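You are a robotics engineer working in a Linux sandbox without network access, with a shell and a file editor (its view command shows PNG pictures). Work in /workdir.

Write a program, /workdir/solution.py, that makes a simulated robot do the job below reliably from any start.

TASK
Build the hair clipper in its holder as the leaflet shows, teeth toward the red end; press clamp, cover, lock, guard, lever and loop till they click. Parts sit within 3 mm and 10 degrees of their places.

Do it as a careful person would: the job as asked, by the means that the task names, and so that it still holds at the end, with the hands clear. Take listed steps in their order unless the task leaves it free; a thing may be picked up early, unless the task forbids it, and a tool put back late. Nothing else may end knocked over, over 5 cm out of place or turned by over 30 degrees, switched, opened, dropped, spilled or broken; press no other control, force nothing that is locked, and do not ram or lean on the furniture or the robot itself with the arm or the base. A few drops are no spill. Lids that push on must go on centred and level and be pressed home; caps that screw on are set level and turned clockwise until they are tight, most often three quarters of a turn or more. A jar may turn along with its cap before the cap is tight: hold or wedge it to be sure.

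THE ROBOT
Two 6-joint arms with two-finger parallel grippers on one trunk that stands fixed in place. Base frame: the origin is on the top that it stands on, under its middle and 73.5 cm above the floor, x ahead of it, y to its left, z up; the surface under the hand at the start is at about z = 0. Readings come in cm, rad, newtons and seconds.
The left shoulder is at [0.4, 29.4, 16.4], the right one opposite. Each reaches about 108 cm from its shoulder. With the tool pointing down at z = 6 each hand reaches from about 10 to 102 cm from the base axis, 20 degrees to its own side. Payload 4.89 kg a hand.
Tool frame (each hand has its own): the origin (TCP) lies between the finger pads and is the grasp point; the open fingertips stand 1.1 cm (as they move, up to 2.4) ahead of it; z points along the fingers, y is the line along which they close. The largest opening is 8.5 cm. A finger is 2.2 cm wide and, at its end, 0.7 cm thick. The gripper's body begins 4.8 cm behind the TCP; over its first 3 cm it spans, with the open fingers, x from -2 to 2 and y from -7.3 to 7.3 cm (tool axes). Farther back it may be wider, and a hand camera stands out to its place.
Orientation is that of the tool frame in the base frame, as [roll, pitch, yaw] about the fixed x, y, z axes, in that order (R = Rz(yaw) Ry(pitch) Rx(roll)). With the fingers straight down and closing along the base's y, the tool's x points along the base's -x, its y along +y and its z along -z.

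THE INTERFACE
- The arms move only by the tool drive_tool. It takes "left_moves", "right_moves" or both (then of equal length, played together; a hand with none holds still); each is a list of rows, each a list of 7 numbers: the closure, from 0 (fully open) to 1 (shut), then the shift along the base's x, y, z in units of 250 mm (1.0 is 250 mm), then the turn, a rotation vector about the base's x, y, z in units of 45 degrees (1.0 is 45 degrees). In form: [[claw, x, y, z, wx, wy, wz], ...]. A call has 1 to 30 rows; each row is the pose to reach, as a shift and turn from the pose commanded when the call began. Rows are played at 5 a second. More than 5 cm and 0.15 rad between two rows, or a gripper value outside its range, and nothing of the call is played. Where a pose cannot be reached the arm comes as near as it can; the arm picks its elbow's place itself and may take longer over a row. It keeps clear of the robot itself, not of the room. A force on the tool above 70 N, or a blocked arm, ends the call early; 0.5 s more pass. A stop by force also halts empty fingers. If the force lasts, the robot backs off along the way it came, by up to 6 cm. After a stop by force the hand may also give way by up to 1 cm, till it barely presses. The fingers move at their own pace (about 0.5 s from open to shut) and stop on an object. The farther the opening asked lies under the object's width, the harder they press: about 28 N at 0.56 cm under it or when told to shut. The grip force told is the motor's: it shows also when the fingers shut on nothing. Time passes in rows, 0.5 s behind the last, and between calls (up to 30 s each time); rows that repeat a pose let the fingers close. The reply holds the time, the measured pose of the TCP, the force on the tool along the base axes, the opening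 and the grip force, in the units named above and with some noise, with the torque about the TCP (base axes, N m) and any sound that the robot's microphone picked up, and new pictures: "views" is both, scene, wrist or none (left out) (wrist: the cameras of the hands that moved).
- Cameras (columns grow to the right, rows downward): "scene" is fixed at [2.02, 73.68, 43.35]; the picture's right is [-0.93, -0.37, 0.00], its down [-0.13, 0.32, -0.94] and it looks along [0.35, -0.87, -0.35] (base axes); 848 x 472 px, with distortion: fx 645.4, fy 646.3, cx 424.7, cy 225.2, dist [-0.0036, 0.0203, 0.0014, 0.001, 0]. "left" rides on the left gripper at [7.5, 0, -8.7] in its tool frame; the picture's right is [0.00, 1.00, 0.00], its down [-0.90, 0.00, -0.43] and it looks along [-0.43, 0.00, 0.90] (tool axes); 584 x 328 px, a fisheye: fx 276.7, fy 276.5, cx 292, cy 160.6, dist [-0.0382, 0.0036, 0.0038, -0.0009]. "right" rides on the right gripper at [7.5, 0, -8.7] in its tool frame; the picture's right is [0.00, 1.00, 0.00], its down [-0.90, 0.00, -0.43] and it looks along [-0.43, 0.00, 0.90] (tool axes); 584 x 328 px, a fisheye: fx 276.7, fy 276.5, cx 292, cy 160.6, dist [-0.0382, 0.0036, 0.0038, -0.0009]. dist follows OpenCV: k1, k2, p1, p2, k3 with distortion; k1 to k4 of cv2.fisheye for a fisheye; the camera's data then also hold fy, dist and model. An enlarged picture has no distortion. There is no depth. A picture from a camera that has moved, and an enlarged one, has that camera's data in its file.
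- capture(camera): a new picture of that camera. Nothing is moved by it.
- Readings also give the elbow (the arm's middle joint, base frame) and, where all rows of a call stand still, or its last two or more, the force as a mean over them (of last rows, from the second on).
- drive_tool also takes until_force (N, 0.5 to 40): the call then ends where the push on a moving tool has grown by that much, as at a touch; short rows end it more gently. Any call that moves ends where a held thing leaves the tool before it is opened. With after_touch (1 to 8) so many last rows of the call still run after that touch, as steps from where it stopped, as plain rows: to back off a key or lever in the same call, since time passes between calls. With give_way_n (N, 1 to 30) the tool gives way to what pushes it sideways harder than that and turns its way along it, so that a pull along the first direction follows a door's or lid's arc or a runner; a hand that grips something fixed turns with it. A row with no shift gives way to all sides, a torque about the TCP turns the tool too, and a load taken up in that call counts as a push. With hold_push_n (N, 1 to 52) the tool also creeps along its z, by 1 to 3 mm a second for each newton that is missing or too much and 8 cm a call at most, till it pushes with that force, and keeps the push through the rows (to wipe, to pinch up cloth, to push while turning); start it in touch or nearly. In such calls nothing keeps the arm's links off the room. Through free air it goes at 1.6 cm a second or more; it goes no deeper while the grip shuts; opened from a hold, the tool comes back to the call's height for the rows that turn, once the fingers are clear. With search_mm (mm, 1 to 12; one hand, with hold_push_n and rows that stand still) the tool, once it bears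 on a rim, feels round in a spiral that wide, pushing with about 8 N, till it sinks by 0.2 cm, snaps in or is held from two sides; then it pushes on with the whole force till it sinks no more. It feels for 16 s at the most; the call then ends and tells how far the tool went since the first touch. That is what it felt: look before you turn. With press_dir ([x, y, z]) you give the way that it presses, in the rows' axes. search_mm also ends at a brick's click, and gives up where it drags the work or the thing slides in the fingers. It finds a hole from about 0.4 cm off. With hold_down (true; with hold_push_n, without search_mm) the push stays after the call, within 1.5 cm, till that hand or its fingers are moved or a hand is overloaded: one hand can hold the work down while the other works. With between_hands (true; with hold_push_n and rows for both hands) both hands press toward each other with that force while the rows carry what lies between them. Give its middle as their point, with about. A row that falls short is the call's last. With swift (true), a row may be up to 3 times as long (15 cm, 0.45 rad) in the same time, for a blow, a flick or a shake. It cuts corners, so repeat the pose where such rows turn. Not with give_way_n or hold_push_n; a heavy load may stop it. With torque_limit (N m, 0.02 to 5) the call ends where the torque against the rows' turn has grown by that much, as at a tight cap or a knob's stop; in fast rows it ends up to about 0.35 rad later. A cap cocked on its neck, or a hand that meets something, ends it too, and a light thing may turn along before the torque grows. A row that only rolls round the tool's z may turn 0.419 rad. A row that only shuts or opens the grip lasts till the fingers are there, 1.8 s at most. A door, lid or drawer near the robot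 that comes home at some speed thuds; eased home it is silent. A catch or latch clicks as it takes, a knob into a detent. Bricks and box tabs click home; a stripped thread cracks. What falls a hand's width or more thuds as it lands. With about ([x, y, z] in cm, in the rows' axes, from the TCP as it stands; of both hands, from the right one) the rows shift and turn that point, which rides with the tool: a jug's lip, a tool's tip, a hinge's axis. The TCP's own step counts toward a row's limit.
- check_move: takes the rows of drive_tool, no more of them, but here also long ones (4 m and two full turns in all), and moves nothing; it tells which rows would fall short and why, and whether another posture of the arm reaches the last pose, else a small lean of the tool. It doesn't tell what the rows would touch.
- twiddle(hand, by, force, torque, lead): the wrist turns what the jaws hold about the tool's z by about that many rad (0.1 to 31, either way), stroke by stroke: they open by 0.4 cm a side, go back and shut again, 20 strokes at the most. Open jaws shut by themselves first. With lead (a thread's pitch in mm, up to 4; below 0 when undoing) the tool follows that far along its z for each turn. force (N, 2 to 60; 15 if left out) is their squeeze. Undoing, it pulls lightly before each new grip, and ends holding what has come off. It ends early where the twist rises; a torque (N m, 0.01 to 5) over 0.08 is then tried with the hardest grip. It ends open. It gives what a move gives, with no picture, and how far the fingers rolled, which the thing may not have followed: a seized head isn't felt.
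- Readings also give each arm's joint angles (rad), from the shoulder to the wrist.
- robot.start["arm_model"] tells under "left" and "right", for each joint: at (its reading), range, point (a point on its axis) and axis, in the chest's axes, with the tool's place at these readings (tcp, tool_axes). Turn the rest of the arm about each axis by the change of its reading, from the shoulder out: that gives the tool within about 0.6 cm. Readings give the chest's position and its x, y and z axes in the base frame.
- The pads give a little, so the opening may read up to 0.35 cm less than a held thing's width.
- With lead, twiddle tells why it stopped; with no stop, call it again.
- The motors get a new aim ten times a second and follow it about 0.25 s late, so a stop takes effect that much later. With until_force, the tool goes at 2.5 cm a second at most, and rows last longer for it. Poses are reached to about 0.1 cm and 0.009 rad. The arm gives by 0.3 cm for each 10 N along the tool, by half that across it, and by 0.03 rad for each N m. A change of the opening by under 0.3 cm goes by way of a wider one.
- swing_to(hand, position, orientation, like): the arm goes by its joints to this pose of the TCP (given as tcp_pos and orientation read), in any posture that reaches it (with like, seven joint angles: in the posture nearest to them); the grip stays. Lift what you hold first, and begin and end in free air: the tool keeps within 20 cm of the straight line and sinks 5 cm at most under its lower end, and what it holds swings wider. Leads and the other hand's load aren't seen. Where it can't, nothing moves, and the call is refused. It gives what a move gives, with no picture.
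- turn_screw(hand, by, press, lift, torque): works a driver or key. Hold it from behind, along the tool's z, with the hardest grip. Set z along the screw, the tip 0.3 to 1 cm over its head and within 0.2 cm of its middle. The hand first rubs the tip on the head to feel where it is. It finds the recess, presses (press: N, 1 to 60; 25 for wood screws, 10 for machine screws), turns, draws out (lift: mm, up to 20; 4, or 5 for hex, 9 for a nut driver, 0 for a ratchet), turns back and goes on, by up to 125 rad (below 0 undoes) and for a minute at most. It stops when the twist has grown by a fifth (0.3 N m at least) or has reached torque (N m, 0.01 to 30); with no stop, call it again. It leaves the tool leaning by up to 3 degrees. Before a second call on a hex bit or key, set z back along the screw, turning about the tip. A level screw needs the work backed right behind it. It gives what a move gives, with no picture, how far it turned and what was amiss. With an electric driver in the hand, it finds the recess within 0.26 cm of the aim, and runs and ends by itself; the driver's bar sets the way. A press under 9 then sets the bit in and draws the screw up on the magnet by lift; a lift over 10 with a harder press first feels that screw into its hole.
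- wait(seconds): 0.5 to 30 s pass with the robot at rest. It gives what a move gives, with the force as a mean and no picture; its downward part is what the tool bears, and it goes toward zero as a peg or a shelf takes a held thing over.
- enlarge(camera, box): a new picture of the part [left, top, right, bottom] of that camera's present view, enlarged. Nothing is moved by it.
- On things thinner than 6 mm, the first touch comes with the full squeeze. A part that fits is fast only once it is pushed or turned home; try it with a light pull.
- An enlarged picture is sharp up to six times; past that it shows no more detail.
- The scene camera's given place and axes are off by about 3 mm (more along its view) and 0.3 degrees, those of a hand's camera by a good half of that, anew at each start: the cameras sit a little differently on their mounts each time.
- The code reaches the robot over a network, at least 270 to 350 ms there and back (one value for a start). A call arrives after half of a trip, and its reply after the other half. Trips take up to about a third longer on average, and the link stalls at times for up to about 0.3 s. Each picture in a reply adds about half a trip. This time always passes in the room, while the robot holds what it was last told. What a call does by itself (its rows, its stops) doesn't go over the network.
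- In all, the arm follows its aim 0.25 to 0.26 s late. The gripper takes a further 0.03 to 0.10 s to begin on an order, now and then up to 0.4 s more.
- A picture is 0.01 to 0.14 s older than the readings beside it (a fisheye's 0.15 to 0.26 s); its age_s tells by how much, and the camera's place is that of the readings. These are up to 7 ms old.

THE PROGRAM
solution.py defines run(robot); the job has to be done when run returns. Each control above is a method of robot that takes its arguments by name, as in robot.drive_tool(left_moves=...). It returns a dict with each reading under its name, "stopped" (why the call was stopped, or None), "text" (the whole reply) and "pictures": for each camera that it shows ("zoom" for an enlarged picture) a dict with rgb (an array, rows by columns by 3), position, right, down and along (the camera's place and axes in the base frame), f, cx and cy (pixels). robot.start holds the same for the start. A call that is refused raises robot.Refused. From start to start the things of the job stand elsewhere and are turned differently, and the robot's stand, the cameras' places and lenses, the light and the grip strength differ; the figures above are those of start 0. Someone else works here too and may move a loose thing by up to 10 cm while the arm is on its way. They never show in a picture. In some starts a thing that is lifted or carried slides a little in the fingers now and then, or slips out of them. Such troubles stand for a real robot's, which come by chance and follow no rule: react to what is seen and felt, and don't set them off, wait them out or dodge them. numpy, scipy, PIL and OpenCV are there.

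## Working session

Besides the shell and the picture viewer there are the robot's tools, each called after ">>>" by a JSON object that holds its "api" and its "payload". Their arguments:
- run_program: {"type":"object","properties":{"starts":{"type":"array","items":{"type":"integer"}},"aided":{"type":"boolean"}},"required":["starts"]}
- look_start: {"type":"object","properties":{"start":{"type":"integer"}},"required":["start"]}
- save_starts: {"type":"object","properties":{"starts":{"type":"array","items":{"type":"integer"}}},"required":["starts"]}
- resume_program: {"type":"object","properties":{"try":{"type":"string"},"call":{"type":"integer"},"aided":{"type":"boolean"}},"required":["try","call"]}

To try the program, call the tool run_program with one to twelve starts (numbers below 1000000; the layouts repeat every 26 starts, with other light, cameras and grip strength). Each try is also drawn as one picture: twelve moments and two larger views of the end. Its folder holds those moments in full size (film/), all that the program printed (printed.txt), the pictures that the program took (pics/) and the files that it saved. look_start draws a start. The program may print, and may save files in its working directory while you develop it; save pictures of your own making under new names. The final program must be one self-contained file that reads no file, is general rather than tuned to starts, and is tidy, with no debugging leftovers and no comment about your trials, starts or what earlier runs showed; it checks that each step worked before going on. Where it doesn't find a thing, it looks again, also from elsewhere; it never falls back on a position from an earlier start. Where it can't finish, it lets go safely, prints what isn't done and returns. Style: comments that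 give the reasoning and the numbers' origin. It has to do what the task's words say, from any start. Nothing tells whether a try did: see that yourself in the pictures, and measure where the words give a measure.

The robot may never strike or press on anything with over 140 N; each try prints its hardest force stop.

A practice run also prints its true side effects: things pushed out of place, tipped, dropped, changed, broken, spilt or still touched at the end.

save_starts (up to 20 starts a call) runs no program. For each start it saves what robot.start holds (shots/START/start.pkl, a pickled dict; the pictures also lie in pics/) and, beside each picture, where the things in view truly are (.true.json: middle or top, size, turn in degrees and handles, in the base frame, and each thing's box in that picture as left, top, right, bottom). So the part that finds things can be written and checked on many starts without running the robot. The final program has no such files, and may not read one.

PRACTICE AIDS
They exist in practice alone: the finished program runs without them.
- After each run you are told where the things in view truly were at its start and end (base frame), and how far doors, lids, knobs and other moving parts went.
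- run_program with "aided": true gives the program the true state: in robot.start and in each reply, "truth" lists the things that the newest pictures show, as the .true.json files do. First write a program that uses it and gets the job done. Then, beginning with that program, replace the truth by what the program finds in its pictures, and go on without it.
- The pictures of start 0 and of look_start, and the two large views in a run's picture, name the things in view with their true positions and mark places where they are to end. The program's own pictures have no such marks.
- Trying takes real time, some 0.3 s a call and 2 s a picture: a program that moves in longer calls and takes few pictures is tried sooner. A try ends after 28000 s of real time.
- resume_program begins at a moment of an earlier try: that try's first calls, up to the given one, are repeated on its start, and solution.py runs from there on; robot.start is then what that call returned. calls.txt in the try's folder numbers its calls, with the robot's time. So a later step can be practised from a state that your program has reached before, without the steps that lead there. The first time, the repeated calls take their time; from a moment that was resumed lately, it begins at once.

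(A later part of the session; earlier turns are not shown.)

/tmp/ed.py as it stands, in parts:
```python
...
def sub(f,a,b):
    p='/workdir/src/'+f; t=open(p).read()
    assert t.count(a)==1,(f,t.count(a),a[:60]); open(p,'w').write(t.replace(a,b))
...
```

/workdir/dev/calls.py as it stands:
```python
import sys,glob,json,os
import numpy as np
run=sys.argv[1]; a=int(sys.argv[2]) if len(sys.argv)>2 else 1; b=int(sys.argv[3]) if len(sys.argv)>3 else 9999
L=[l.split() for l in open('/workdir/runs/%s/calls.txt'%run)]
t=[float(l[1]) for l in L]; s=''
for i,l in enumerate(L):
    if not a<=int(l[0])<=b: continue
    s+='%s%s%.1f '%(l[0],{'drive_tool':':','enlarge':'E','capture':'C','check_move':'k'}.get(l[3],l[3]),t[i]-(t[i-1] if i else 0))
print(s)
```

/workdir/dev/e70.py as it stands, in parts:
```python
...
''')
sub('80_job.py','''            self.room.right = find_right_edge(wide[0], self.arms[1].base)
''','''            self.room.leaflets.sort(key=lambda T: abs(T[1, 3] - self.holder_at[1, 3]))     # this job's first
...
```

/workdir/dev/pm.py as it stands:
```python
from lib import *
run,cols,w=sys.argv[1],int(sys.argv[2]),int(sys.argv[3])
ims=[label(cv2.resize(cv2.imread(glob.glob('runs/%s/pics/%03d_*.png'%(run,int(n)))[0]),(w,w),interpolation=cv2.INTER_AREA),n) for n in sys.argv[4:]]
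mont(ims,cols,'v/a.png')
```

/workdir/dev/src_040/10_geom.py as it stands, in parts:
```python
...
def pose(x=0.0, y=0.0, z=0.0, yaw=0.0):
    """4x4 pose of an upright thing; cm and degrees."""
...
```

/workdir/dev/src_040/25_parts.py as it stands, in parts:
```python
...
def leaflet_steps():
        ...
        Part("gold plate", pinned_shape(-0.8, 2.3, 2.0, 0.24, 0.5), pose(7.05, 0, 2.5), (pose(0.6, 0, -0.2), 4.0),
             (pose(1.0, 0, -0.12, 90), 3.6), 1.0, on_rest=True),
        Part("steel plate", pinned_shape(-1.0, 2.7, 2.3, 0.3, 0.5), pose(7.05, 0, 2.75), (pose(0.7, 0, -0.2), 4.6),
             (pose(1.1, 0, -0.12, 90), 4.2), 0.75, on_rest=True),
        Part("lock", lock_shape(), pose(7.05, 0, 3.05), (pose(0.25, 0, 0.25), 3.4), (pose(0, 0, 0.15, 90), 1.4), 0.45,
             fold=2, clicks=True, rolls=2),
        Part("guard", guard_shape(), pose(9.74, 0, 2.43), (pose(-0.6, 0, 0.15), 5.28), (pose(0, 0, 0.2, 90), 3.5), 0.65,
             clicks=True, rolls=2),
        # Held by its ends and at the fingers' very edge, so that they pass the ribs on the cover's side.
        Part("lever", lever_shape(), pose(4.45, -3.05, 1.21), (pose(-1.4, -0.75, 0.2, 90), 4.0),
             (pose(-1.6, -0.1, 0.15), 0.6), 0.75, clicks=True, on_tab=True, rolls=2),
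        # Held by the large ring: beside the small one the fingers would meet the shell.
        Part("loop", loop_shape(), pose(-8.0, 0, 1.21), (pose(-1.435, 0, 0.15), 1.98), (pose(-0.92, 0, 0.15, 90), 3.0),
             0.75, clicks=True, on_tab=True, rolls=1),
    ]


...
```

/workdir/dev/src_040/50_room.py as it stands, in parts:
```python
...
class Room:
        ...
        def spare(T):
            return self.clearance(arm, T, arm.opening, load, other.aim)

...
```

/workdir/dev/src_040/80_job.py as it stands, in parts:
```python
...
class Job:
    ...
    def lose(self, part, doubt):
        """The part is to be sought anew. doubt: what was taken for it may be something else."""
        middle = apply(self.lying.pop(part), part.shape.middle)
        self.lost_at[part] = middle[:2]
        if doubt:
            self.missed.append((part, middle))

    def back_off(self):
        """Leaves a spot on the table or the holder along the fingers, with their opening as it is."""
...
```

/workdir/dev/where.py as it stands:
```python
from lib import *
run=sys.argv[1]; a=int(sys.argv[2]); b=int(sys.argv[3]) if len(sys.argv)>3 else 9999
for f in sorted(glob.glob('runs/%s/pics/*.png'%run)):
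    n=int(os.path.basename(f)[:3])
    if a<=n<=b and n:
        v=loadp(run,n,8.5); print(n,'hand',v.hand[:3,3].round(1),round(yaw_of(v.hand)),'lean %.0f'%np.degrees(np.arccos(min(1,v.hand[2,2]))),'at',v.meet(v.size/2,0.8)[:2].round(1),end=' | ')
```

```bash
cd /workdir && cat > dev/e71.py <<'EOF'
from ed import *
sub('25_parts.py','''        # Held by its ends and at the fingers' very edge, so that they pass the ribs on the cover's side.
''','''        # Held by its ends and at the fingers' very edge, so that they pass the ribs on the cover's side. Crosswise
        # it is held by the knob: between knob and ring a finger has no room to spare.
''')
sub('25_parts.py','(pose(-1.6, -0.1, 0.15), 0.6)','(pose(-3.05, -0.285, 0.15), 0.97)')
sub('80_job.py','''        self.lost_at[part] = middle[:2]
        if doubt:
''','''        self.lost_at[part] = middle[:2]
        if part.taken_from or any(missed is part for missed, _ in self.missed):
            part.fallen = True      # it may have been knocked over unnoticed
        if doubt:
''')
EOF
(cd dev && python3 e71.py); python3 dev/calls.py 040_start151 40 | sed 's/ [0-9]*:1\.[01]//g'; echo; python3 dev/where.py 040_start151 55 | sed 's/ lean 0//g; s/hand //g; s/  */ /g; s/ at \[[^]]*\]//g' | cut -c1-6000
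```

```text
40E0.4 41:3.4 42E0.4 43k0.5 44:5.3 45E0.4 46k6.9 47:3.3 48E0.3 49:1.5 51:2.6 56:1.9 57E0.4 58:6.0 59E0.3 60:1.8 61:2.8 62:1.3 63:1.2 64:1.3 65E0.3 66:6.2 67E0.3 68:3.5 69E0.3 70k0.6 71:3.4 72E0.4 73k1.1 74:7.1 75:3.1 76E0.3 77:1.5 79:1.6 80:1.5 81E0.3 82:5.5 83E0.3 84:2.2 93:1.7 94:1.2 95:2.2 96:1.4 97:1.3 98:1.7 99E0.3 100:5.5 101E0.3 102:3.5 103E0.3 104k0.6 105:3.9 106E0.3 107k1.8 108:4.1 109E0.3 110:1.5 112:1.5 114:2.0 115E0.3 116:4.5 117E0.4 118:2.1 125:2.8 126:1.5 127:1.2 128:1.8 129E0.3 130:5.5 131E0.4 132:3.4 133E0.3 134k0.6 135:5.6 136E0.3 137k1.1 138:4.1 139E0.3 140:1.5 141:1.4 144:1.9 145E0.4 146:5.0 147E0.4 148:1.9 150:2.6 151:1.4 152:1.3 153:1.2 154E0.3 155:5.5 156E0.3 157:3.4 158E0.4 159k0.6 160:7.1 161:1.9 162E0.3 163k0.9 164:5.4 165E0.4 166:1.4 167:2.0 168:2.0 169E0.3 170:2.2 171k0.5 172:3.3 173:4.0 174:1.4 175:2.1 176:6.9 177:2.0 178k0.4 179:6.6 180E0.3 181k0.8 182:4.1 183E0.4 184:1.4 186:1.4 190:2.0 191E0.3 192:7.1 193:1.4 194E0.4 195:2.0 201:2.2 202:1.2 207:2.7 208:1.9 209:1.2 210:1.2 211E0.4 212:5.3 213E0.3 214:3.5 215E0.3 216:5.5 217k0.4 218:6.1 219E0.3 220k1.1 221:4.0 222E0.4 223:1.4 225:1.7 226:1.4 227E0.4 228:2.2 229k0.5 230:3.3 231:4.0 232:1.4 233:2.1 234k0.4 235:4.9 236E0.3 237k0.9 238:4.1 239E0.4 240:1.4 242:1.5 243:1.9 244E0.4 245:3.6 246E0.4 247:2.1 255:3.4 256:1.5 257:1.2 258:1.3 259:4.7 260E0.3 261:3.5 262E0.3 263k0.6 264:6.3 265E0.3 266k2.5 267:12.9 268:4.7 269E0.3 270:1.5 272:2.0 273:2.0 274E0.3 275:2.3 276k0.5 277:3.5 278:4.3 279:1.4 280:2.0 281k0.5 282:7.1 283:1.4 284E0.4 285k2.2 286:3.7 287E0.4 288:1.4 292:1.9 295:1.9 296E0.4 297:5.3 298E0.3 299:2.1 301:2.7 302:1.4 303:1.3 304:1.2 305:4.7 306E0.4 307:3.5 308E0.3 309k0.6 310:7.1 311E0.4 312k1.1 313:4.2 314E0.3 315:1.5 317:1.4 319:1.6 320E0.4 321:7.1 322:4.3 323E0.3 324:2.1 333:4.1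 334:1.3 335:3.9 336:17.3 337:1.8 338:1.3 339:1.7 340E0.4 341:5.6 342E0.3 343:3.4 344E0.4 345k0.6 346:3.9 347E0.3 348k1.2 349:4.3 350E0.3 351:1.5 355:1.2 358:2.0 359E0.3 360:2.8 361:3.9 362E0.4 363:3.4 364E0.4 365:5.7 366E0.4 367k0.8 368:3.5 369E0.4 370k1.4 371:7.5 372E0.3 373:1.4 375:1.3 376:2.1 377:3.5 378E0.3 379:8.2 380E0.3 381E3.5 382:8.2 383:1.2 384E0.3 385E2.2 386:5.0 387:5.9 388E0.4 389E3.5 390:8.6 391:1.3 392E0.3 393E2.4 394k1.2 395:4.7 396E0.3 397:5.8 398k0.4 399k0.4 400:5.5 401E0.4 402k1.3 403:7.0 404E0.3 405:2.3 406:6.3 407E0.3 408:8.0 409E0.3 410E3.1 411:8.1 412:1.3 413E0.3 414E2.0 415:5.0 416:5.9 417E0.3 418E3.1 419:8.3 420:1.3 421E0.3 422E2.2 423:4.4 424k0.4 425:5.5 426E0.4 427k1.2 428:6.8 429E0.3 430:2.2 431:7.2 432:5.2 433E0.4 434:7.8 435E0.4 436E3.0 437:8.2 438:1.2 439E0.4 440E2.0 441:5.0 442:5.9 443E0.3 444E3.4 445:8.3 446:1.2 447E0.3 448E2.6 449k1.1 450:4.5 451E0.3 452:5.7 453k0.4 454k0.4 455:5.5 456E0.3 457:6.2 458k0.6 459k0.6 460:6.4 461E0.4 462:7.1 463k0.4 464k0.4 465:5.3 466E0.4 467:6.2 468k0.6 469k0.6 470:6.4 471E0.3 472:7.3 473k0.4 474k0.4 475:5.3 476E0.3 477:6.2 478k0.6 479k0.6 480:6.4 481E0.3 482k1.4 483:7.5 484E0.4 485:1.4 488:1.2 491:2.0 492E0.3 493:2.2 494k0.5 495:3.3 496:4.0 497:1.4 498:2.0 499k0.4 500:5.1 501E0.4 502k1.1 503:4.3 504E0.4 505:1.4 507:1.2 509:2.0 510:2.4 511:2.0 512:4.9 513E0.4 514k1.0 515:4.5 516E0.3 517k1.2 518:4.3 519E0.4 520:1.4 526:1.3 531:1.3 532E0.3 533:4.1 534:4.9 535:3.8 536E0.4 537:3.4 538E0.4 539:3.2 540E0.3 541k1.1 542:3.6 543E0.4 544k1.3 545:4.3 546E0.3 547:1.5 549:1.2 550:1.8 551:1.4 552:2.0 553:3.1 554E0.3 555k1.1 556:6.3 557E0.3 558k1.2 559:4.3 560E0.3 561:1.5 563:1.2 564:2.0 565E0.3 566:7.2 567:6.0 568E0.4 569:2.0 578:1.6 579:1.3 582:1.7 583:6.3 584:1.6 585:1.3 586:1.2 587E0.4 588:5.5 589E0.3 590:3.5 591E0.3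 592k0.5 593:3.9 594E0.4 595k1.6 596:4.3 597E0.3 598:1.4 600:1.2 601:2.0 602E0.3 603:4.5 604E0.3 605:2.1 610:3.0 611:1.5 612:1.2 613:1.2 614E0.4 615:5.4 616E0.3 617:3.4 618E0.4 619k0.5 620:3.7 621E0.3 622k1.0 623:4.1 624E0.3 625:1.5 627:1.5 629:1.9 630E0.4 631:6.3 632:4.5 633E0.3 634:3.5 635E0.3 636:3.2 637E0.3 638k1.0 639:3.6 640E0.4 641k1.6 642:4.2 643E0.3 644:1.4 646:1.5 649:1.9 650E0.3 651:6.1 652E0.4 653:1.8 662:2.4 663:1.4 664:1.3 665:1.7 666:4.7 667E0.3 668:3.5 669E0.3 670k0.6 671:5.5 672E0.3 673k1.8 674:3.8 675E0.4 676:1.4 678:1.8 681:1.9 682E0.3 683:7.1 684:2.9 685E0.3 686:1.8 689:2.6 690:1.9 691:1.2 692:1.2 693:1.3 694:4.7 695E0.3 696:3.5 697E0.3 698k0.6 699:4.1 700E0.3 701k0.9 702:4.1 703E0.4 704:1.4 706:1.5 708:2.0 709E0.3 710:7.1 711:2.9 712:7.4 714E0.3 715:3.5 716E0.3 717:3.6 718E0.3 719k2.4 720:3.7 721E0.3 722k1.9 723:4.2 724E0.3 725:1.4 727:1.4 728:2.0 729E0.3 730:6.7 731E0.3 732:2.1 737:2.6 738:1.2 744:3.5 745:1.2 746:3.5 747:2.3 748:1.4 749:1.3 750:1.2 751:6.9 752:1.3 753E0.3 754:3.5 755E0.3 756:4.3 757k0.6 758:7.5 759:2.4 760E0.4 761k1.1 762:4.1 763E0.3 764:1.5 766:1.5 767:1.9 768E0.4 769:4.5 770E0.3 771:2.2 775:3.4 776:2.6 777:1.6 778:1.3 779:1.2 780:5.9 

57 [21.9 13.4 34. ] 0 | 59 [ 21.9 -12.5 33.8] 0 | 63 [32.4 32.9 12.7] -98 | 67 [32.2 32.8 7.1] -98 | 77 [32.3 32.8 2.8] -98 | 79 [25. 0.5 8.1] -90 | 86 [24.8 0.7 10.4] -90 | 88 [21.8 13.5 34. ] 0 | 91 [ 22. -12.6 34. ] 0 | 94 [ 24.7 -18.3 13. ] 28 | 99 [ 23.6 -18.9 5.8] -153 | 104 [ 23.5 -18.9 3. ] -153 | 107 [24.9 0.3 8.1] -91 | 124 [24.8 0.1 11. ] -90 | 126 [21.9 13.4 33.8] 0 | 128 [ 21.9 -12.5 33.9] 0 | 132 [ 11.4 -17.7 14. ] -56 | 135 [ 11.6 -17.6 6.3] -57 | 142 [ 11.5 -17.6 4.1] -56 | 144 [25. 0.3 9.4] -90 | 157 [24.9 0.6 11.8] -90 | 159 [22. 13.3 34.1] 0 | 161 [ 21.9 -12.5 34. ] 0 | 165 [ 1.9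 12.6 13.5] -15 | 168 [ 2.1 12.6 5.7] -15 | 174 [ 2. 12.5 3.4] -15 | 176 [24.7 -1.9 9.1] -89 lean 1 | 184 [25. -2. 11.3] -90 | 186 [22. 13.4 34. ] 0 | 188 [ 21.9 -12.6 33.9] 0 | 193 [25. 34.9 11. ] 160 lean 30 | 196 [20.9 36.3 5.6] 159 lean 30 | 201 [20.4 36.4 2.4] 159 lean 30 | 213 [26. 33.4 13.5] 68 | 216 [25.9 33.5 5.9] 68 | 224 [25.9 33.6 3.5] 69 | 228 [24.8 5.2 9.1] -90 | 245 [24.8 5.3 11.5] -90 | 248 [ 21.8 -12.4 34. ] 0 | 250 [22. 13.5 34. ] 0 | 254 [10.1 4.9 13. ] -177 | 257 [10.1 5. 5.6] -177 | 263 [10. 5. 3.] -177 | 272 [14. -0.1 13.2] -87 | 275 [14.2 0. 5.6] -86 | 281 [14.1 -0.1 3.2] -87 | 283 [25.1 -2. 9.8] -90 | 298 [22. 13.5 34. ] 0 | 300 [ 22. -12.6 33.9] 0 | 303 [ 26. -38.1 12.2] -130 lean 15 | 308 [ 24.5 -39.9 5.9] 50 lean 15 | 313 [ 24.2 -40.1 2.4] 50 lean 15 | 323 [ 25.9 -33.1 12.4] -130 | 327 [ 25.9 -33. 5.7] -130 | 336 [ 25.9 -33.1 2.5] -130 | 338 [25.1 2.2 9.7] -90 lean 1 | 347 [22. 13.4 33.9] 0 | 349 [ 22. -12.6 34. ] 0 | 352 [10.6 10.7 12.5] -168 | 355 [10.7 10.7 4.7] -168 | 361 [10.6 10.6 2.5] -168 | 365 [24.9 -5.8 10.5] 89 | 383 [24.8 -5.6 11.3] 90 lean 1 | 385 [21.9 13.6 33.5] -1 | 387 [ 21.9 -12.6 33.6] -1 | 390 [ 13.7 -21.2 13.1] -57 | 393 [ 14. -21.4 5. ] -57 | 402 [ 14. -21.5 3.5] -57 | 406 [22. 13.4 34.1] 0 | 408 [ 21.9 -12.6 34.2] 0 | 410 [16.3 -3.9 34.1] -90 | 413 [ 16.5 -18.8 13.4] -49 | 416 [ 16.9 -19.8 4.1] 40 | 422 [ 17. -33.9 33.8] 90 | 425 [24.9 7.8 50.1] 90 | 426 [24.9 7.8 50.1] 90 | 429 [33.9 45.7 49.8] -90 | 430 [33.9 45.7 49.8] -90 | 433 [24.7 -8.1 50. ] -90 | 434 [24.7 -8.1 50. ] -90 | 437 [ 33.6 -38.4 50. ] 90 lean 1 | 438 [ 33.6 -38.4 50. ] 90 lean 1 | 442 [ 19. -17.8 12. ] 34 lean 15 | 447 [ 16.8 -19.7 12. ] -143 | 450 [ 17. -19.3 5.4] -53 | 453 [ 17.2 -33.6 33.9] 90 | 455 [24.8 8. 50. ] 90 | 456 [24.8 8. 50. ] 90 | 460 [34.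 45.8 49.9] -90 | 461 [34. 45.8 49.9] -90 | 464 [24.7 -8. 50. ] -90 | 465 [24.6 -8. 50. ] -90 | 468 [ 33.7 -38.6 50. ] 90 | 469 [ 33.7 -38.6 50. ] 90 | 473 [ 16.7 -19.6 11.9] -145 | 477 [ 16.9 -19.3 5.4] 127 | 481 [ 17.1 -33.6 33.9] 90 | 483 [25. 7.8 50.1] 90 | 484 [25. 7.8 50.1] 90 | 487 [33.9 45.8 49.8] -90 | 488 [33.9 45.8 49.8] -90 | 492 [24.6 -7.9 50. ] -90 | 493 [24.6 -7.9 50. ] -90 | 496 [ 33.8 -38.5 50. ] 89 | 497 [ 33.8 -38.5 50. ] 89 | 500 [ 18.9 -18. 12.1] 34 lean 15 | 505 [ 16.7 -19.5 12. ] -143 | 511 [ 16.7 -19.1 13.5] -53 | 516 [ 16.8 -19.7 12.1] -140 | 521 [ 16.7 -19. 13.6] -53 | 526 [ 16.9 -19.9 12. ] -140 | 531 [ 16.6 -19.2 13.5] -53 | 535 [ 17.2 -19.3 4.2] 40 lean 15 | 543 [ 17.3 -19. 2.6] 38 lean 15 | 552 [ 22.5 -17.7 12.2] -52 | 555 [ 22.1 -17.8 4.1] -54 | 564 [ 18. -22.6 34. ] 45 | 568 [ 22.2 -17.7 12.2] 126 lean 1 | 571 [ 22.1 -17.6 4.1] 126 lean 1 | 584 [ 22.4 -17.5 2.5] 126 | 588 [22. 13.5 33.9] 0 | 590 [ 21.9 -12.5 34.1] 0 | 592 [18.9 -5.9 34. ] 0 | 595 [ 22.1 -17.9 12.2] -54 | 598 [ 22.3 -17.9 4. ] -54 | 607 [ 22.6 -12.2 33.9] -90 | 610 [ 22.1 -18. 12.2] 126 | 613 [ 22.1 -18.1 4. ] 126 | 618 [ 22.1 -18.1 2.3] 127 | 621 [24.9 -5.9 10.3] 90 | 640 [25. -6. 12.2] 90 | 643 [21.9 13.4 34. ] 0 | 645 [ 21.9 -12.7 34. ] 0 | 648 [ 17.8 -27.2 13.4] -56 | 651 [ 17.6 -27.1 5.3] -56 | 656 [ 17.8 -27.1 3.4] -56 | 658 [24.9 -6.1 10. ] -90 | 668 [25. -6.1 12.3] -90 lean 1 | 670 [21.9 13.6 33.9] 0 | 672 [ 22. -12.6 33.9] 0 | 675 [ 37.6 -24.7 12.5] 50 | 678 [ 37.5 -24.8 4.8] 50 | 684 [ 37.5 -24.9 2.6] 50 | 688 [22.1 13.3 34. ] 0 | 690 [ 21.9 -12.6 34. ] 0 | 692 [20.6 -7.9 34. ] 0 | 695 [ 37.6 -18.2 12.7] 18 | 698 [ 37.8 -18.1 4.9] 18 | 705 [ 37.7 -18. 2.6] 18 | 707 [25.1 -5.7 10.6] -90 | 722 [21.9 13.4 33.9] 0 | 724 [ 21.9 -12.6 34.1] 0 | 727 [35. -6.7 12.2] 118 |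 731 [35.2 -6.8 5.3] 119 | 738 [35.2 -6.9 2.2] 118 | 741 [24.9 -7.5 9.8] -90 | 751 [22. 13.3 33.9] 0 | 753 [ 22. -12.6 34. ] 0 | 756 [37.6 16.7 12.3] 42 | 759 [37.6 16.8 4.7] 42 | 765 [37.6 16.8 2.4] 42 | 770 [21.9 13.5 34. ] 0 | 773 [ 21.9 -12.6 33.9] 0 | 775 [15.4 -1.1 33.9] 0 | 778 [33.6 -6.1 12.4] -53 | 781 [33.6 -6. 4.6] -53 | 786 [33.7 -6.2 2.5] -53 | 788 [21.2 -1.5 11.6] 180 | 810 [21.9 13.4 33.9] 0 | 812 [ 21.9 -12.5 33.8] 0 | 818 [18.8 23.3 12.3] -38 | 821 [18.7 23.5 4.5] -38 | 826 [18.8 23.4 2.7] -37 | 828 [24.8 11.2 11.7] -90 | 
```

```bash
cd /workdir && python3 dev/pm.py 040_start151 4 390 410 413 416 447 450 477 535 543 552 555 598 607; ./mk; cp solution.py dev/clean_041.py; cat > solution.py <<'EOF'
def run(robot):
    print(robot.start["text"])
EOF
```

```text
(no output)
```

View /workdir/v/a.png

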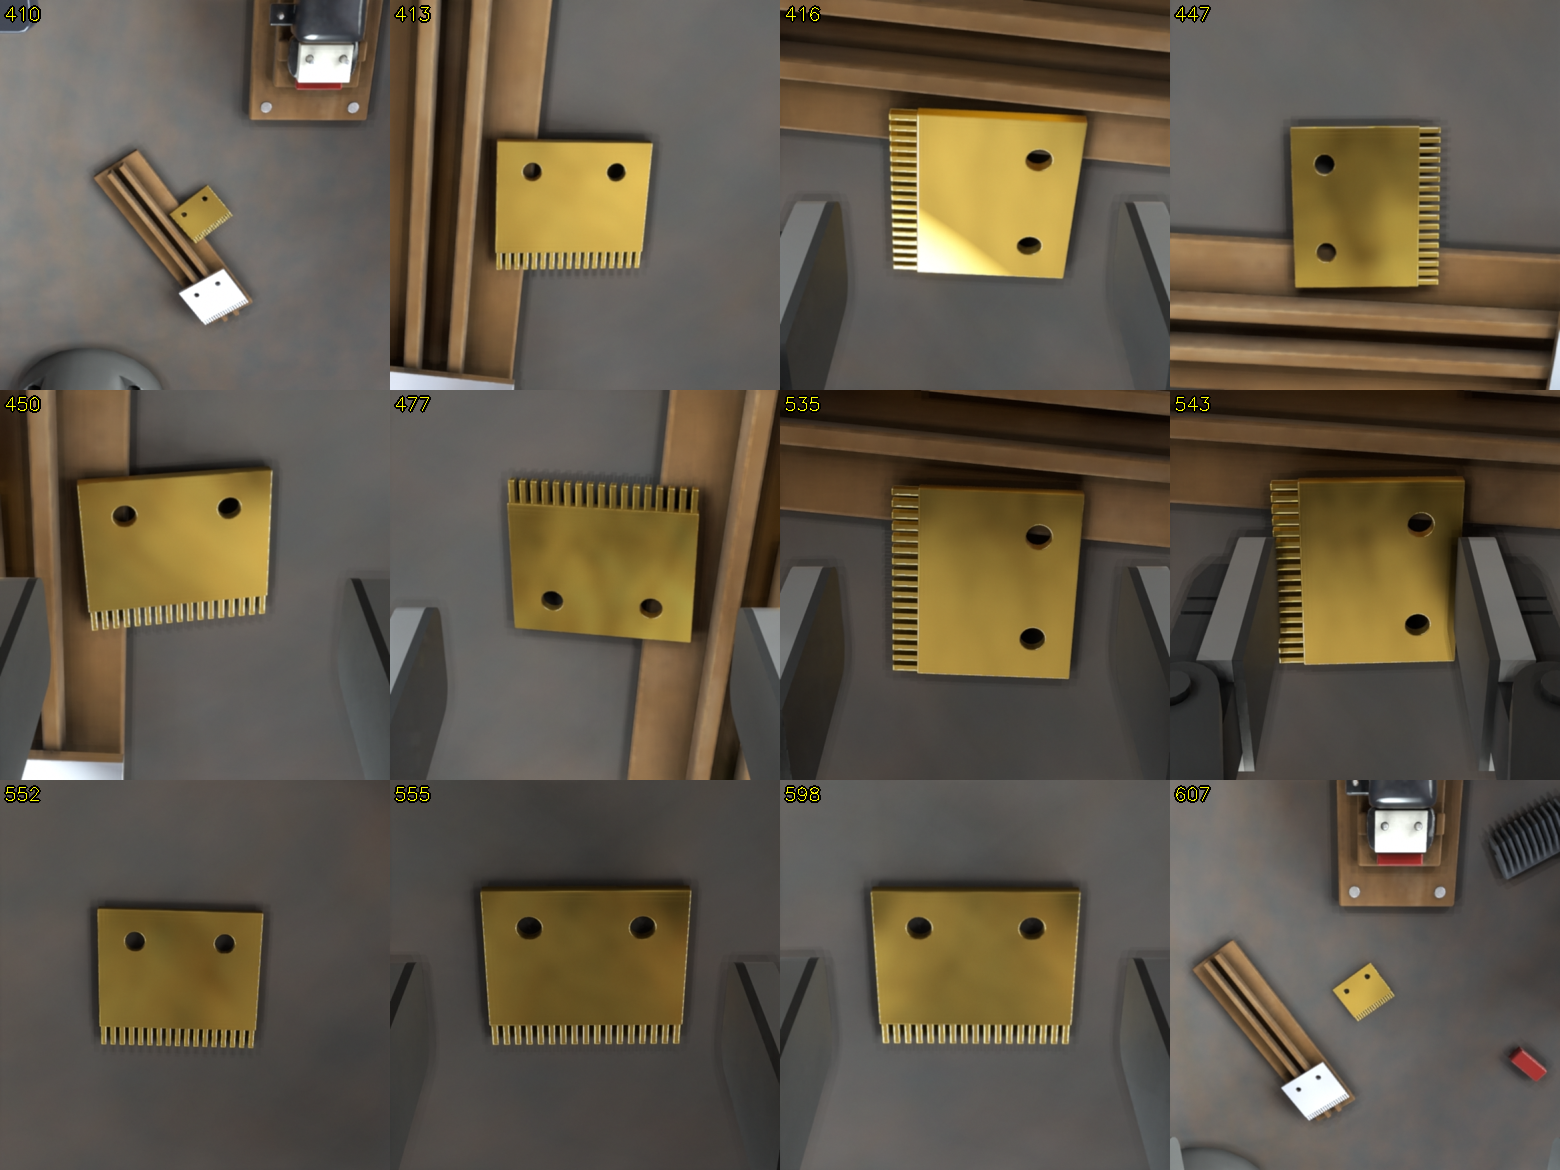

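>>> {"api": "resume_program", "payload": {"try": "036_start137", "call": 240}}

```text
start 137: the program ran to its end; ended at 539 s after 0 calls; force stops 0; side effects: none; picture: runs/041_start137/film.png
truly, at the start (base frame, cm): open clipper shell middle [46.7, 41.9, 1.7], turned -153.0 degrees; switch slider middle [10.8, 21.4, 0.9], turned 112.0 degrees; circuit board middle [36.6, -9.4, 2.0], turned -120.0 degrees; battery pack middle [34.9, 23.3, 1.0], turned 47.0 degrees; clipper motor middle [21.9, 6.7, 0.9], turned 4.0 degrees; drive block middle [27.0, 23.1, 0.5], turned 138.0 degrees; gold comb plate middle [33.8, -14.3, 1.5], turned -120.0 degrees; steel comb plate middle [30.3, -20.2, 1.6], turned -120.0 degrees; motor clamp middle [21.2, 33.1, 0.8], turned 20.0 degrees; clipper cover middle [39.4, -30.7, 1.0], turned 4.0 degrees; plate lock middle [23.0, -11.8, 0.5], turned -51.0 degrees; grey guard comb middle [12.2, -7.8, 0.9], turned -102.0 degrees; taper lever middle [14.1, 14.7, 0.6], turned -135.0 degrees; hanging loop middle [-0.9, 16.6, 0.5], turned -34.0 degrees; clipper leaflet middle [55.1, 4.7, 13.3], turned -88.0 degrees; practice head leaflet middle [56.4, 72.5, 13.3], turned -90.0 degrees
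truly, at the end (base frame, cm): open clipper shell middle [29.2, 6.8, 4.7], turned -90.0 degrees; circuit board middle [30.0, 6.1, 5.0], turned -89.0 degrees; battery pack middle [30.0, 10.4, 4.4], turned -91.0 degrees; clipper motor middle [29.9, 2.8, 4.3], turned -90.0 degrees; drive block middle [27.0, 23.1, 0.5], turned 138.0 degrees; gold comb plate middle [33.8, -14.3, 1.5], turned -120.0 degrees; steel comb plate middle [30.3, -20.2, 1.6], turned -120.0 degrees; motor clamp middle [29.9, 3.0, 4.8], turned 90.0 degrees; clipper cover middle [29.9, 7.3, 5.6], turned -90.0 degrees; plate lock middle [23.0, -11.8, 0.5], turned -51.0 degrees; grey guard comb middle [12.2, -7.8, 0.9], turned -102.0 degrees; taper lever middle [14.1, 14.7, 0.6], turned -135.0 degrees; hanging loop middle [-0.9, 16.6, 0.5], turned -34.0 degrees; ribbed rest middle [33.3, -15.2, 0.7], turned -120.0 degrees; clipper leaflet middle [55.1, 4.7, 13.3], turned -88.0 degrees
time: 539.3
left_tcp_pos: [14.83, 14.19, 67.1]
left_orientation: [-3.138, 0.002, 2.354]
left_wrist_force: [-0.1, 0.3, 0.0]
left_mean force: [0.0, -0.13, 0.08]
left_ft_torque: [0.0, 0.0, 0.0]
left_width: 8.5
left_finger_force: 0.1
left_joint angles: [0.782, -0.134, 0.0, 0.714, 0.583, 1.567, -0.003]
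left_elbow: [1.44, 45.21, 58.16]
right_tcp_pos: [29.85, 7.32, 7.17]
right_orientation: [3.134, -0.003, 1.574]
right_wrist_force: [0.1, 0.1, -0.3]
right_mean force: [0.22, -0.02, 0.07]
right_ft_torque: [-0.02, 0.03, 0.01]
right_width: 5.13
right_finger_force: 0.1
right_joint angles: [0.874, 0.316, 0.0, 1.963, 2.286, 1.574, 2.442]
right_elbow: [13.87, -31.07, 56.87]
right joints allow a turn about the tool's z of: [0.524, -5.411]
chest position: [0.0, -0.0, 16.39]
chest axes: [[1.0, 0.0, 0.0], [0.0, 1.0, 0.0], [0.0, 0.0, 1.0]]
head pan, tilt: [0.073, 1.182]
```

>>> {"api": "resume_program", "payload": {"try": "036_start137", "call": 286}}

```text
start 137: the program ran to its end; ended at 626 s after 0 calls; force stops 0; side effects: clip inner is still touched; picture: runs/042_start137/film.png
truly, at the start (base frame, cm): open clipper shell middle [46.7, 41.9, 1.7], turned -153.0 degrees; switch slider middle [10.8, 21.4, 0.9], turned 112.0 degrees; circuit board middle [36.6, -9.4, 2.0], turned -120.0 degrees; battery pack middle [34.9, 23.3, 1.0], turned 47.0 degrees; clipper motor middle [21.9, 6.7, 0.9], turned 4.0 degrees; drive block middle [27.0, 23.1, 0.5], turned 138.0 degrees; gold comb plate middle [33.8, -14.3, 1.5], turned -120.0 degrees; steel comb plate middle [30.3, -20.2, 1.6], turned -120.0 degrees; motor clamp middle [21.2, 33.1, 0.8], turned 20.0 degrees; clipper cover middle [39.4, -30.7, 1.0], turned 4.0 degrees; plate lock middle [23.0, -11.8, 0.5], turned -51.0 degrees; grey guard comb middle [12.2, -7.8, 0.9], turned -102.0 degrees; taper lever middle [14.1, 14.7, 0.6], turned -135.0 degrees; hanging loop middle [-0.9, 16.6, 0.5], turned -34.0 degrees; clipper leaflet middle [55.1, 4.7, 13.3], turned -88.0 degrees; practice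 head leaflet middle [56.4, 72.5, 13.3], turned -90.0 degrees
truly, at the end (base frame, cm): open clipper shell middle [29.3, 6.7, 4.7], turned -90.0 degrees; drive block middle [30.1, -0.7, 5.1], turned -90.0 degrees; gold comb plate middle [33.7, -14.3, 1.5], turned -120.0 degrees; steel comb plate middle [30.3, -20.2, 1.6], turned -120.0 degrees; clipper cover middle [30.0, 7.3, 5.6], turned -89.0 degrees; plate lock middle [23.0, -11.8, 0.5], turned -51.0 degrees; grey guard comb middle [12.2, -7.8, 0.9], turned -102.0 degrees; taper lever middle [14.1, 14.7, 0.6], turned -135.0 degrees; hanging loop middle [-0.9, 16.6, 0.5], turned -34.0 degrees; ribbed rest middle [33.3, -15.2, 0.7], turned -120.0 degrees; clipper leaflet middle [55.1, 4.7, 13.3], turned -88.0 degrees
time: 626.0
left_tcp_pos: [14.83, 14.19, 67.1]
left_orientation: [-3.138, 0.002, 2.354]
left_wrist_force: [-0.1, 0.3, 0.0]
left_mean force: [0.0, -0.1, 0.06]
left_ft_torque: [0.0, 0.0, 0.0]
left_width: 8.5
left_finger_force: 0.1
left_joint angles: [0.782, -0.134, 0.0, 0.714, 0.583, 1.567, -0.003]
left_elbow: [1.44, 45.21, 58.16]
right_tcp_pos: [33.94, -13.95, 3.44]
right_orientation: [-3.138, -0.002, 1.039]
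right_wrist_force: [0.0, 0.2, -0.1]
right_mean force: [0.09, -0.12, 0.15]
right_ft_torque: [-0.02, 0.03, 0.01]
right_width: 4.01
right_finger_force: 42.7
right_joint angles: [0.44, 0.08, 0.0, 2.409, 2.489, 1.566, 2.541]
right_elbow: [8.77, -39.57, 58.87]
right joints allow a turn about the tool's z of: [0.524, -5.585]
chest position: [0.0, -0.0, 16.39]
chest axes: [[1.0, 0.0, 0.0], [0.0, 1.0, 0.0], [0.0, 0.0, 1.0]]
head pan, tilt: [0.073, 1.182]
```

>>> {"api": "resume_program", "payload": {"try": "036_start137", "call": 341}}

```text
start 137: the program ran to its end; ended at 720 s after 0 calls; force stops 1, the hardest at 70 N; side effects: clip lock is still touched; picture: runs/043_start137/film.png
truly, at the start (base frame, cm): open clipper shell middle [46.7, 41.9, 1.7], turned -153.0 degrees; switch slider middle [10.8, 21.4, 0.9], turned 112.0 degrees; circuit board middle [36.6, -9.4, 2.0], turned -120.0 degrees; battery pack middle [34.9, 23.3, 1.0], turned 47.0 degrees; clipper motor middle [21.9, 6.7, 0.9], turned 4.0 degrees; drive block middle [27.0, 23.1, 0.5], turned 138.0 degrees; gold comb plate middle [33.8, -14.3, 1.5], turned -120.0 degrees; steel comb plate middle [30.3, -20.2, 1.6], turned -120.0 degrees; motor clamp middle [21.2, 33.1, 0.8], turned 20.0 degrees; clipper cover middle [39.4, -30.7, 1.0], turned 4.0 degrees; plate lock middle [23.0, -11.8, 0.5], turned -51.0 degrees; grey guard comb middle [12.2, -7.8, 0.9], turned -102.0 degrees; taper lever middle [14.1, 14.7, 0.6], turned -135.0 degrees; hanging loop middle [-0.9, 16.6, 0.5], turned -34.0 degrees; clipper leaflet middle [55.1, 4.7, 13.3], turned -88.0 degrees; practice head leaflet middle [56.4, 72.5, 13.3], turned -90.0 degrees
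truly, at the end (base frame, cm): open clipper shell middle [29.3, 6.7, 4.7], turned -89.0 degrees; drive block middle [30.1, -0.7, 5.0], turned -90.0 degrees; gold comb plate middle [30.1, -1.3, 5.6], turned -90.0 degrees; steel comb plate middle [30.1, -1.5, 5.9], turned -89.0 degrees; clipper cover middle [30.0, 7.3, 5.6], turned -89.0 degrees; plate lock middle [23.0, -11.7, 0.5], turned -51.0 degrees; grey guard comb middle [12.2, -7.8, 0.9], turned -102.0 degrees; taper lever middle [14.1, 14.7, 0.6], turned -135.0 degrees; hanging loop middle [-0.9, 16.6, 0.5], turned -34.0 degrees; ribbed rest middle [33.3, -15.2, 0.7], turned -120.0 degrees; clipper leaflet middle [55.1, 4.7, 13.3], turned -88.0 degrees
time: 720.2
left_tcp_pos: [14.83, 14.2, 67.1]
left_orientation: [-3.138, 0.002, 2.354]
left_wrist_force: [-0.1, 0.4, 0.0]
left_mean force: [0.03, -0.25, 0.15]
left_ft_torque: [-0.01, 0.0, 0.0]
left_width: 8.5
left_finger_force: 0.1
left_joint angles: [0.782, -0.134, 0.0, 0.714, 0.583, 1.567, -0.003]
left_elbow: [1.44, 45.21, 58.16]
right_tcp_pos: [22.82, -11.58, 2.68]
right_orientation: [3.138, -0.007, -0.892]
right_wrist_force: [0.1, 0.4, 0.8]
right_mean force: [-0.48, -0.88, 2.97]
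right_ft_torque: [-0.02, 0.04, 0.01]
right_width: 3.41
right_finger_force: 38.5
right_joint angles: [0.674, -0.01, 0.0, 2.536, 2.522, 1.578, -1.576]
right_elbow: [5.17, -41.37, 58.97]
right joints allow a turn about the tool's z of: [4.538, -1.396]
chest position: [0.0, -0.0, 16.39]
chest axes: [[1.0, 0.0, 0.0], [0.0, 1.0, 0.0], [0.0, 0.0, 1.0]]
head pan, tilt: [0.073, 1.182]
stops so far: 1, the hardest at 70 N
stopped in row 1 (right hand): the force on the tool passed its limit at 70 N (the readings are from after the stop); the commanded pose is now the measured one
```

```bash
cd /workdir && cat mk; cat dev/hooks.py; cat dev/exp7.py; cat src/65_perched.py | sed -n 30,72p
```

```text
#!/bin/bash
# mk hooks aid exp1 : builds solution.py from the sources and these dev files
cd /workdir; cat src/*.py > solution.py; for f in "$@"; do if [ -f dev/$f.py ]; then cat dev/$f.py; else echo "$f"; fi >> solution.py; done; python3 -m py_compile solution.py; rm -rf __pycache__
import pickle, time, json, sys, os
np.set_printoptions(precision=3,suppress=True,linewidth=200)
NAMES={'shell':'open clipper shell','slider':'switch slider','board':'circuit board','motor':'clipper motor','battery':'battery pack','clamp':'motor clamp','cover':'clipper cover','block':'drive block','gold plate':'gold comb plate','steel plate':'steel comb plate','lock':'plate lock','guard':'grey guard comb','lever':'taper lever','loop':'hanging loop'}
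D=dict(n=0,part='-',view=None,items=[],truth={},t=0,resume=None,calls=0)
def save(name,v,**extra):
    d=dict(png=cv2.imencode('.png',v.rgb)[1],f=v.focal[0],fy=v.focal[1],cx=v.centre[0],cy=v.centre[1],camera=v.camera,**extra)
    if v.fisheye is not None: d.update(model='fisheye',dist=v.fisheye)
    pickle.dump(d,open(name+'.pkl','wb'))
def flush():
    v=D['view']
    if v is None: return
    im=v.rgb[...,::-1].copy(); items=list({id(m):(m,T,h,q) for m,T,h,q in sorted(D['items'],key=lambda i:i[3])}.values())
    for (m,T,h,q),col in zip(items,[(255,0,255),(0,255,0),(0,255,255),(255,255,0)]*9):
        _,uv,_=v.edges_of(m,T,h)
        for p in uv[v.inside(uv)]: cv2.circle(im,tuple(np.round(p*16).astype(int).tolist()),12,col,-1,cv2.LINE_AA,4)
    cv2.putText(im,v.tag+' '+' '.join('%.2f'%i[3] for i in items),(4,20),0,.6,(0,255,255),1); cv2.imwrite(v.tag+'.jpg',im)
    save(v.tag,v,items=[(getattr(m,'name',''),T,q) for m,T,h,q in items],**v.extra); D.update(view=None,items=[])
_view_of=Arm.view_of
def view_of(self,picture):
    flush(); v=_view_of(self,picture); D['n']+=1; f=sys._getframe(2)
    while f.f_code.co_name in('close_view','site_view','look_at','look','<listcomp>'): f=f.f_back
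    v.tag='%03d_%s_%s'%(D['n'],D['part'].replace(' ','-'),f.f_code.co_name); D['view']=v
    v.extra=dict(hand=self.pose.copy(),width=self.width,truth=dict(D['truth']),arm=self.name); return v
Arm.view_of=view_of
_fit=fit
def fit(view,shape,start,spread,hiders=(),*a,**k):
    T,q=_fit(view,shape,start,spread,hiders,*a,**k)
    if view is D['view']: D['items'].append((shape,T,list(hiders),q))
    return T,q
class Proxy:
    def __init__(s,r): s.r=r; s.start=r.start; s.Refused=r.Refused; s.note(r.start)
    def note(s,rep):
        for t in rep.get('truth') or []: D['truth'][t['name']]=t
        D['t']=rep.get('time',D['t'])
    def __getattr__(s,name):
        def call(**k):
            rep=getattr(s.r,name)(**k); s.note(rep); D['calls']+=1
            extra=[l for l in rep['text'].split('\n') if l and not l.startswith(('stops so far','hardest press','left_','right_','chest','time','picture','head pan')) and 'joints allow' not in l]
            if name not in('enlarge','capture') and extra and not(name=='check_move' and 'fall short' not in rep['text']):
                a='left' if 'left_moves' in k or k.get('hand')=='left' else 'right'
                print('      [%.0f %d]'%(D['t'],D['calls']),' '.join(extra).replace('; the commanded pose is now the measured one','').replace("the force on the tool changed by as much as was asked; the commanded pose now lies on the row's line, as far along as the tool got",'TOUCH')[:330],rep.get(a+'_wrist_force'),rep.get(a+'_width'))
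            return rep
        return call
_init=Job.__init__
def init(self,robot):
    if D['resume']:
        st=pickle.load(open(D['resume'],'rb')); px=Proxy(robot); now=px.start; px.start=st['start']; _init(self,px)
        for a,(aim,op,mount) in zip(self.arms,st['arms']): a.read(now); a.aim,a.opening,a.mount=aim,op,mount
        self.arm=self.arms[st['arm']]; self.room.leaflets,self.room.right,self.room.front=st['leaflets']; self.holder_at=st['H']; self.shell_in_holder=st['S']
        self.built=self.parts[:st['built']]; self.lying={p:st['lying'][p.name] for p in self.parts if p.name in st['lying']}; D['calls']=st['calls']
        self.rest={p:st['rest'][p.name] for p in self.parts if p.name in st.get('rest',{})}; self.survey=lambda:None
    else: _init(self,Proxy(robot))
    for p in self.parts: p.shape.name=p.name
    self.holder.name='holder'
Job.__init__=init
_build_in=Job.build_in
def build_in(self,part):
    D['part']=part.name; print('==',part.name,'t %.0f call %d'%(D['t'],D['calls']),'cpu %.0f'%time.process_time())
    pickle.dump(dict(start=self.robot.start,arms=[(a.aim,a.opening,a.mount) for a in self.arms],arm=self.arms.index(self.arm),leaflets=(self.room.leaflets,self.room.right,self.room.front),H=self.holder_at,S=self.shell_in_holder,
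        built=len(self.built),lying={p.name:T for p,T in self.lying.items()},calls=D['calls'],more={},rest={p.name:T for p,T in self.rest.items()}),open('state_%s.pkl'%part.name.replace(' ','-'),'wb'))
    try: return _build_in(self,part)
    finally:
        flush(); t=D['truth'].get(NAMES[part.name])
        if t: print('  truth in seat',(apply(inv(self.seat_of(part)),t['centre'])-part.shape.middle).round(2),'yaw %.0f'%wrap(t['yaw']-yaw_of(self.seat_of(part))),'tilt',t['tilt'],t['foot_top_z'])
Job.build_in=build_in
def wrapm(cls,name,show):
    f=getattr(cls,name)
    def g(self,*a,**k):
        r=f(self,*a,**k); show(self,r,*a); return r
    setattr(cls,name,g)
wrapm(Job,'calibrate',lambda s,r:print('  mount',s.arm.name,untwist(s.arm.mount)*[1,1,1,1e3,1e3,1e3],'holder',s.holder_at[:3,3],yaw_of(s.holder_at)))
wrapm(Job,'grasp',lambda s,r,p,h:print('  grasp',h.key,'w',s.arm.width,r and untwist(inv(h.hand(s.arm.pose@h.held@inv(h.turn)))@s.arm.pose),r and len(h.imprint.points)))
_inf=Job.in_fingers
def in_fingers(s,v):
    h=s.hold.held; s.hold.imprint.name='imprint'; r=_inf(s,v); c=pose(*apply(h,s.hold.part.shape.middle))
    print('  in fingers',r,untwist(inv(c)@s.hold.held@inv(h)@c).round(2),'q0 %.2f max %.2f'%(D['items'][0][3],max(i[3] for i in D['items'])),'w',s.arm.width); return r
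Job.in_fingers=in_fingers
def show_choose(s,r,p):
    if r is None or not r.direct: print('  choose',r and r.key,len(s.holds))
wrapm(Job,'choose',show_choose)
def show_seated(s,r,p):
    it=[i for i in D['items'] if i[0] is p.shape][-6:]
    print('  seated',r,np.round([i[3] for i in it],2),'shell',untwist(s.shell_in_holder)[[0,1,5]])
wrapm(Job,'seated',show_seated)
wrapm(Job,'lower',lambda s,r,p,g:print('  lower',r,'off',(inv(s.holder_at)[:3,:3]@(s.arm.pose-g)[:3,3]).round(2),'F',s.arm.force,'w',s.arm.width))
wrapm(Job,'recognise',lambda s,r,p:print('  recognise',r,'q',np.round(sorted([i[3] for i in D['items']])[::-1][:3],2),err(s,p)))
wrapm(Job,'search',lambda s,r,p:print('  search',err(s,p)))
wrapm(Job,'move_aside',lambda s,r:print('  moved aside',s.arm.pose[:3,3].round(1),'lean %.0f'%np.degrees(np.arccos(s.arm.pose[2,2])),'t %.0f call %d'%(D['t'],D['calls'])))
wrapm(Job,'survey',lambda s,r:print('  survey',[(T[:2,3].round(1).tolist(),round(yaw_of(T))) for T in s.room.leaflets],[(t['centre'][:2],t['yaw']) for n,t in D['truth'].items() if 'leaflet' in n],'right',s.room.right,'missing',[p.name for p in s.parts if p not in s.lying]))
def err(s,p):
    t=D['truth'].get(NAMES[p.name])
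    if not t: return ''
    if p not in s.lying: return 'truth %s yaw %s tilt %s'%(t['centre'],t['yaw'],t['tilt'])
    return 'at %s err %s %.0f tilt %s est %.0f'%(t['centre'],(apply(s.lying[p],p.shape.middle)-t['centre'])[:2].round(1),wrap(yaw_of(s.lying[p])-t['yaw'],360/p.fold),t['tilt'],np.degrees(np.arccos(min(1,s.lying[p][2,2]))))
_run=Job.run
def jrun(self):
    import io,contextlib,traceback
    log=open('log.txt','w',buffering=1)
    with contextlib.redirect_stdout(log):
        try: _run(self)
        except Exception: traceback.print_exc(file=log)
        flush()
    print(len(self.built),open('log.txt').read()[-120:] if len(self.built)<14 else 'all')
Job.run=jrun

_go=Arm.go
def go(self,*g,**k):
    try: return _go(self,*g,**k)
    except Stopped as e:
        print('  STOPPED at',self.pose[:3,3].round(1),'goals',[x[:3,3].round(1).tolist() for x in g],str(e)[-50:]); raise
Arm.go=go
_perched=perched
def perched(b,a,H):
    r=_perched(b,a,H); t=D['truth'].get(NAMES[D['part']])
    print('  perched',None if r is None else (apply(inv(H),r.mean(0)).round(1),len(r)),'truth',t and (apply(inv(H),t['centre']).round(1),'tilt',t['tilt']),'views',b[0].tag[:3],a[0].tag[:3]); return r
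_close_on=Job.close_on
def close_on(s,h,hand):
    r=_close_on(s,h,hand)
    if isinstance(h,Pinch): print('  pinch',r,'yaw %.0f'%wrap(yaw_of(hand)-yaw_of(s.holder_at),180),'span %.1f w %.2f'%(h.widest,s.arm.width),'tips %.2f short %.2f'%(hand[2,3]-tip_depth(h.width),s.arm.pose[2,3]-hand[2,3]),'cost %.1f'%h.cost,'call',D['calls'])
    return r
Job.close_on=close_on

def get_direct(self,part):
    self.holds=holds_of(part,self.arms)
    for _ in range(16):
        try:
            if self.hold is None: self.pick(part)
            elif not self.hold.direct: self.move_aside()
            else: return True
        except Slipped:
            print('  REAL SLIP'); self.hold,part.fallen=None,True; self.lost_at[part]=self.arm.pose[:2,3]
        except Stopped: pass
    return False
def xrun(self):
    rng=np.random.default_rng(int(abs(self.arms[0].pose[0,3])*1000)+D.get('seed',0)); P={p.name:p for p in self.parts}
    self.survey()
    for name in D['drop']:
        part=P[name]; D['part']=name; print('==',name,'t %.0f call %d'%(D['t'],D['calls']))
        try:
            if self.hold is None and not get_direct(self,part): print('  RESULT',name,'no first grip'); continue
            part.taken_from=[np.zeros(3)]
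            boxes=self.boxes_around(part); best=None
            for x in range(22,44,2):
                for y in range(-24,25,2):
                    g=min(min(gap_to_box(np.array([[x,y,0.5,0.]]),*b) for b in boxes),9)-.02*np.hypot(x-self.arm.pose[0,3],y-self.arm.pose[1,3])
                    if best is None or g>best[0]: best=(g,x,y)
            for _ in range(300):
                lean=np.radians(rng.choice(D.get('leans',[50,65,80])))*(np.array([0,1,0]) if rng.random()<.55 else np.array([rng.choice([-1,1]),0,0]))
                goal=pose(best[1],best[2],11,rng.uniform(-180,180))@twist(np.r_[0,0,0,lean])
                if self.room.clearance(self.arm,goal,OPEN).min()>1 and self.arm.can_reach(*self.room.route(self.arm,goal)): break
            else: goal=pose(best[1],best[2],11,yaw_of(self.arm.pose))
            with suppress(Slipped): self.travel(goal)
            self.arm.fingers(OPEN); self.hold=None; part.fallen=True; self.lost_at[part]=self.arm.pose[:2,3]
            print('  DROPPED at',goal[:2,3],np.degrees(lean).round(),'t %.0f call %d'%(D['t'],D['calls']))
            ok=get_direct(self,part); t=D['truth'].get(NAMES[name])
            if ok:
                T=self.arm.pose@self.hold.held; print('  RESULT',name,'tilt',t['tilt'],'yaw err %.0f'%wrap(yaw_of(T)-t['yaw'],360/part.fold),'pos err',(apply(T,part.shape.middle)-t['centre']).round(1),'t %.0f'%D['t'])
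                self.arm.fingers(self.hold.opening); self.lying[part]=T; self.hold=None
            else: print('  RESULT',name,'FAILED',t['centre'],t['tilt'])
        except (Failed,Stopped) as e:
            print('  RESULT',name,'FAILED',e,D['truth'].get(NAMES[name]))
        if self.hold is not None:
            with suppress(Failed,Stopped): self.move_aside()
    flush()
_run=xrun
        level = round(np.average(np.arange(len(share)), weights=(share / share.max()) ** 8))
        section = grid[level][body[level]]
        # Half a square cm at least, and over the holder's foot or leaning on it.
        if len(section) > 20 and (np.abs(apply(inv(holder_at), section.mean(0))[:2]) < np.add(HOLDER_FOOT, 1)).all():
            sections.append(section)
    return max(sections, key=len, default=None)


class Pinch(Hold):
    """A grip from above on a part of which only a section is known. place: a level frame in that section.
    spare: how much wider the fingers come down. floor: points on top of what the part lies on; the fingertips
    stay over them."""

    def __init__(self, part, arm, place, spare, section, floor):
        super().__init__(part, arm, 0, False, 0, 0, 0)
        x, y, _ = apply(inv(place), section).T
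        low, high = (end(y[np.abs(x) <= max(FINGER_WIDTH / 2, np.abs(x).min())]) for end in (np.min, np.max))
        place = place @ pose(y=(low + high) / 2)
        # The section comes out about 0.5 cm too wide, and the part may turn as the fingers close.
        self.narrowest, self.width, self.widest = NARROWEST, np.clip(high - low - 0.5, NARROWEST, OPEN), high - low
        self.opening, self.direct, self.slack = self.widest + spare, False, min(1, part.shape.reach / 3)
        x, y, z = apply(inv(place), floor).T
        swept = (np.abs(x) < FINGER_WIDTH / 2 + 0.05) & (np.abs(y) < self.opening / 2 + 0.75)
        tips = np.max(z[swept] + 0.1, initial=-0.5)
        self.at = place @ pose(z=tips + tip_depth(self.width))
        self.held = inv(self.at) @ place @ pose(*-part.shape.middle - [0, 0, self.slack])
        # Best are fingertips that reach deep and with room to spare, across the narrow side and near the middle.
        self.cost = 5 * tips - spare + self.widest + 1.5 * np.linalg.norm(place[:3, 3] - section.mean(0))


def pinches_of(part, arm, section, solids):
    """solids: the (shape, pose) pairs that the part may lie on."""
    floor = np.mgrid[-6:6:0.15, -6:6:0.15, 0:1].reshape(3, -1).T + section.mean(0) * [1, 1, 0]
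    # The fingers stop at the part, so what lies over 0.45 cm (28 points) within its outline is not in their way.
    floor = floor[(np.linalg.norm(floor[:, None, :2] - section[:, :2], axis=2) < 0.45).sum(1) < 26]
    for step in 8 / 2 ** np.arange(1, 8):      # each point rises, by halving steps, for as long as it is covered
        floor[:, 2] += step * np.any([shape.hides(apply(inv(T), floor + [0, 0, step]), 1e4 * UP)
                                      for shape, T in solids], axis=0)
    pinches = [Pinch(part, arm, pose(*section.mean(0), yaw) @ pose(shift), spare, section, floor)
               for yaw in range(0, 360, 15) for shift in np.arange(-1.2, 1.3, 0.3) for spare in (0.1, 0.8)]
    return [pinch for pinch in pinches if pinch.opening < OPEN]
```

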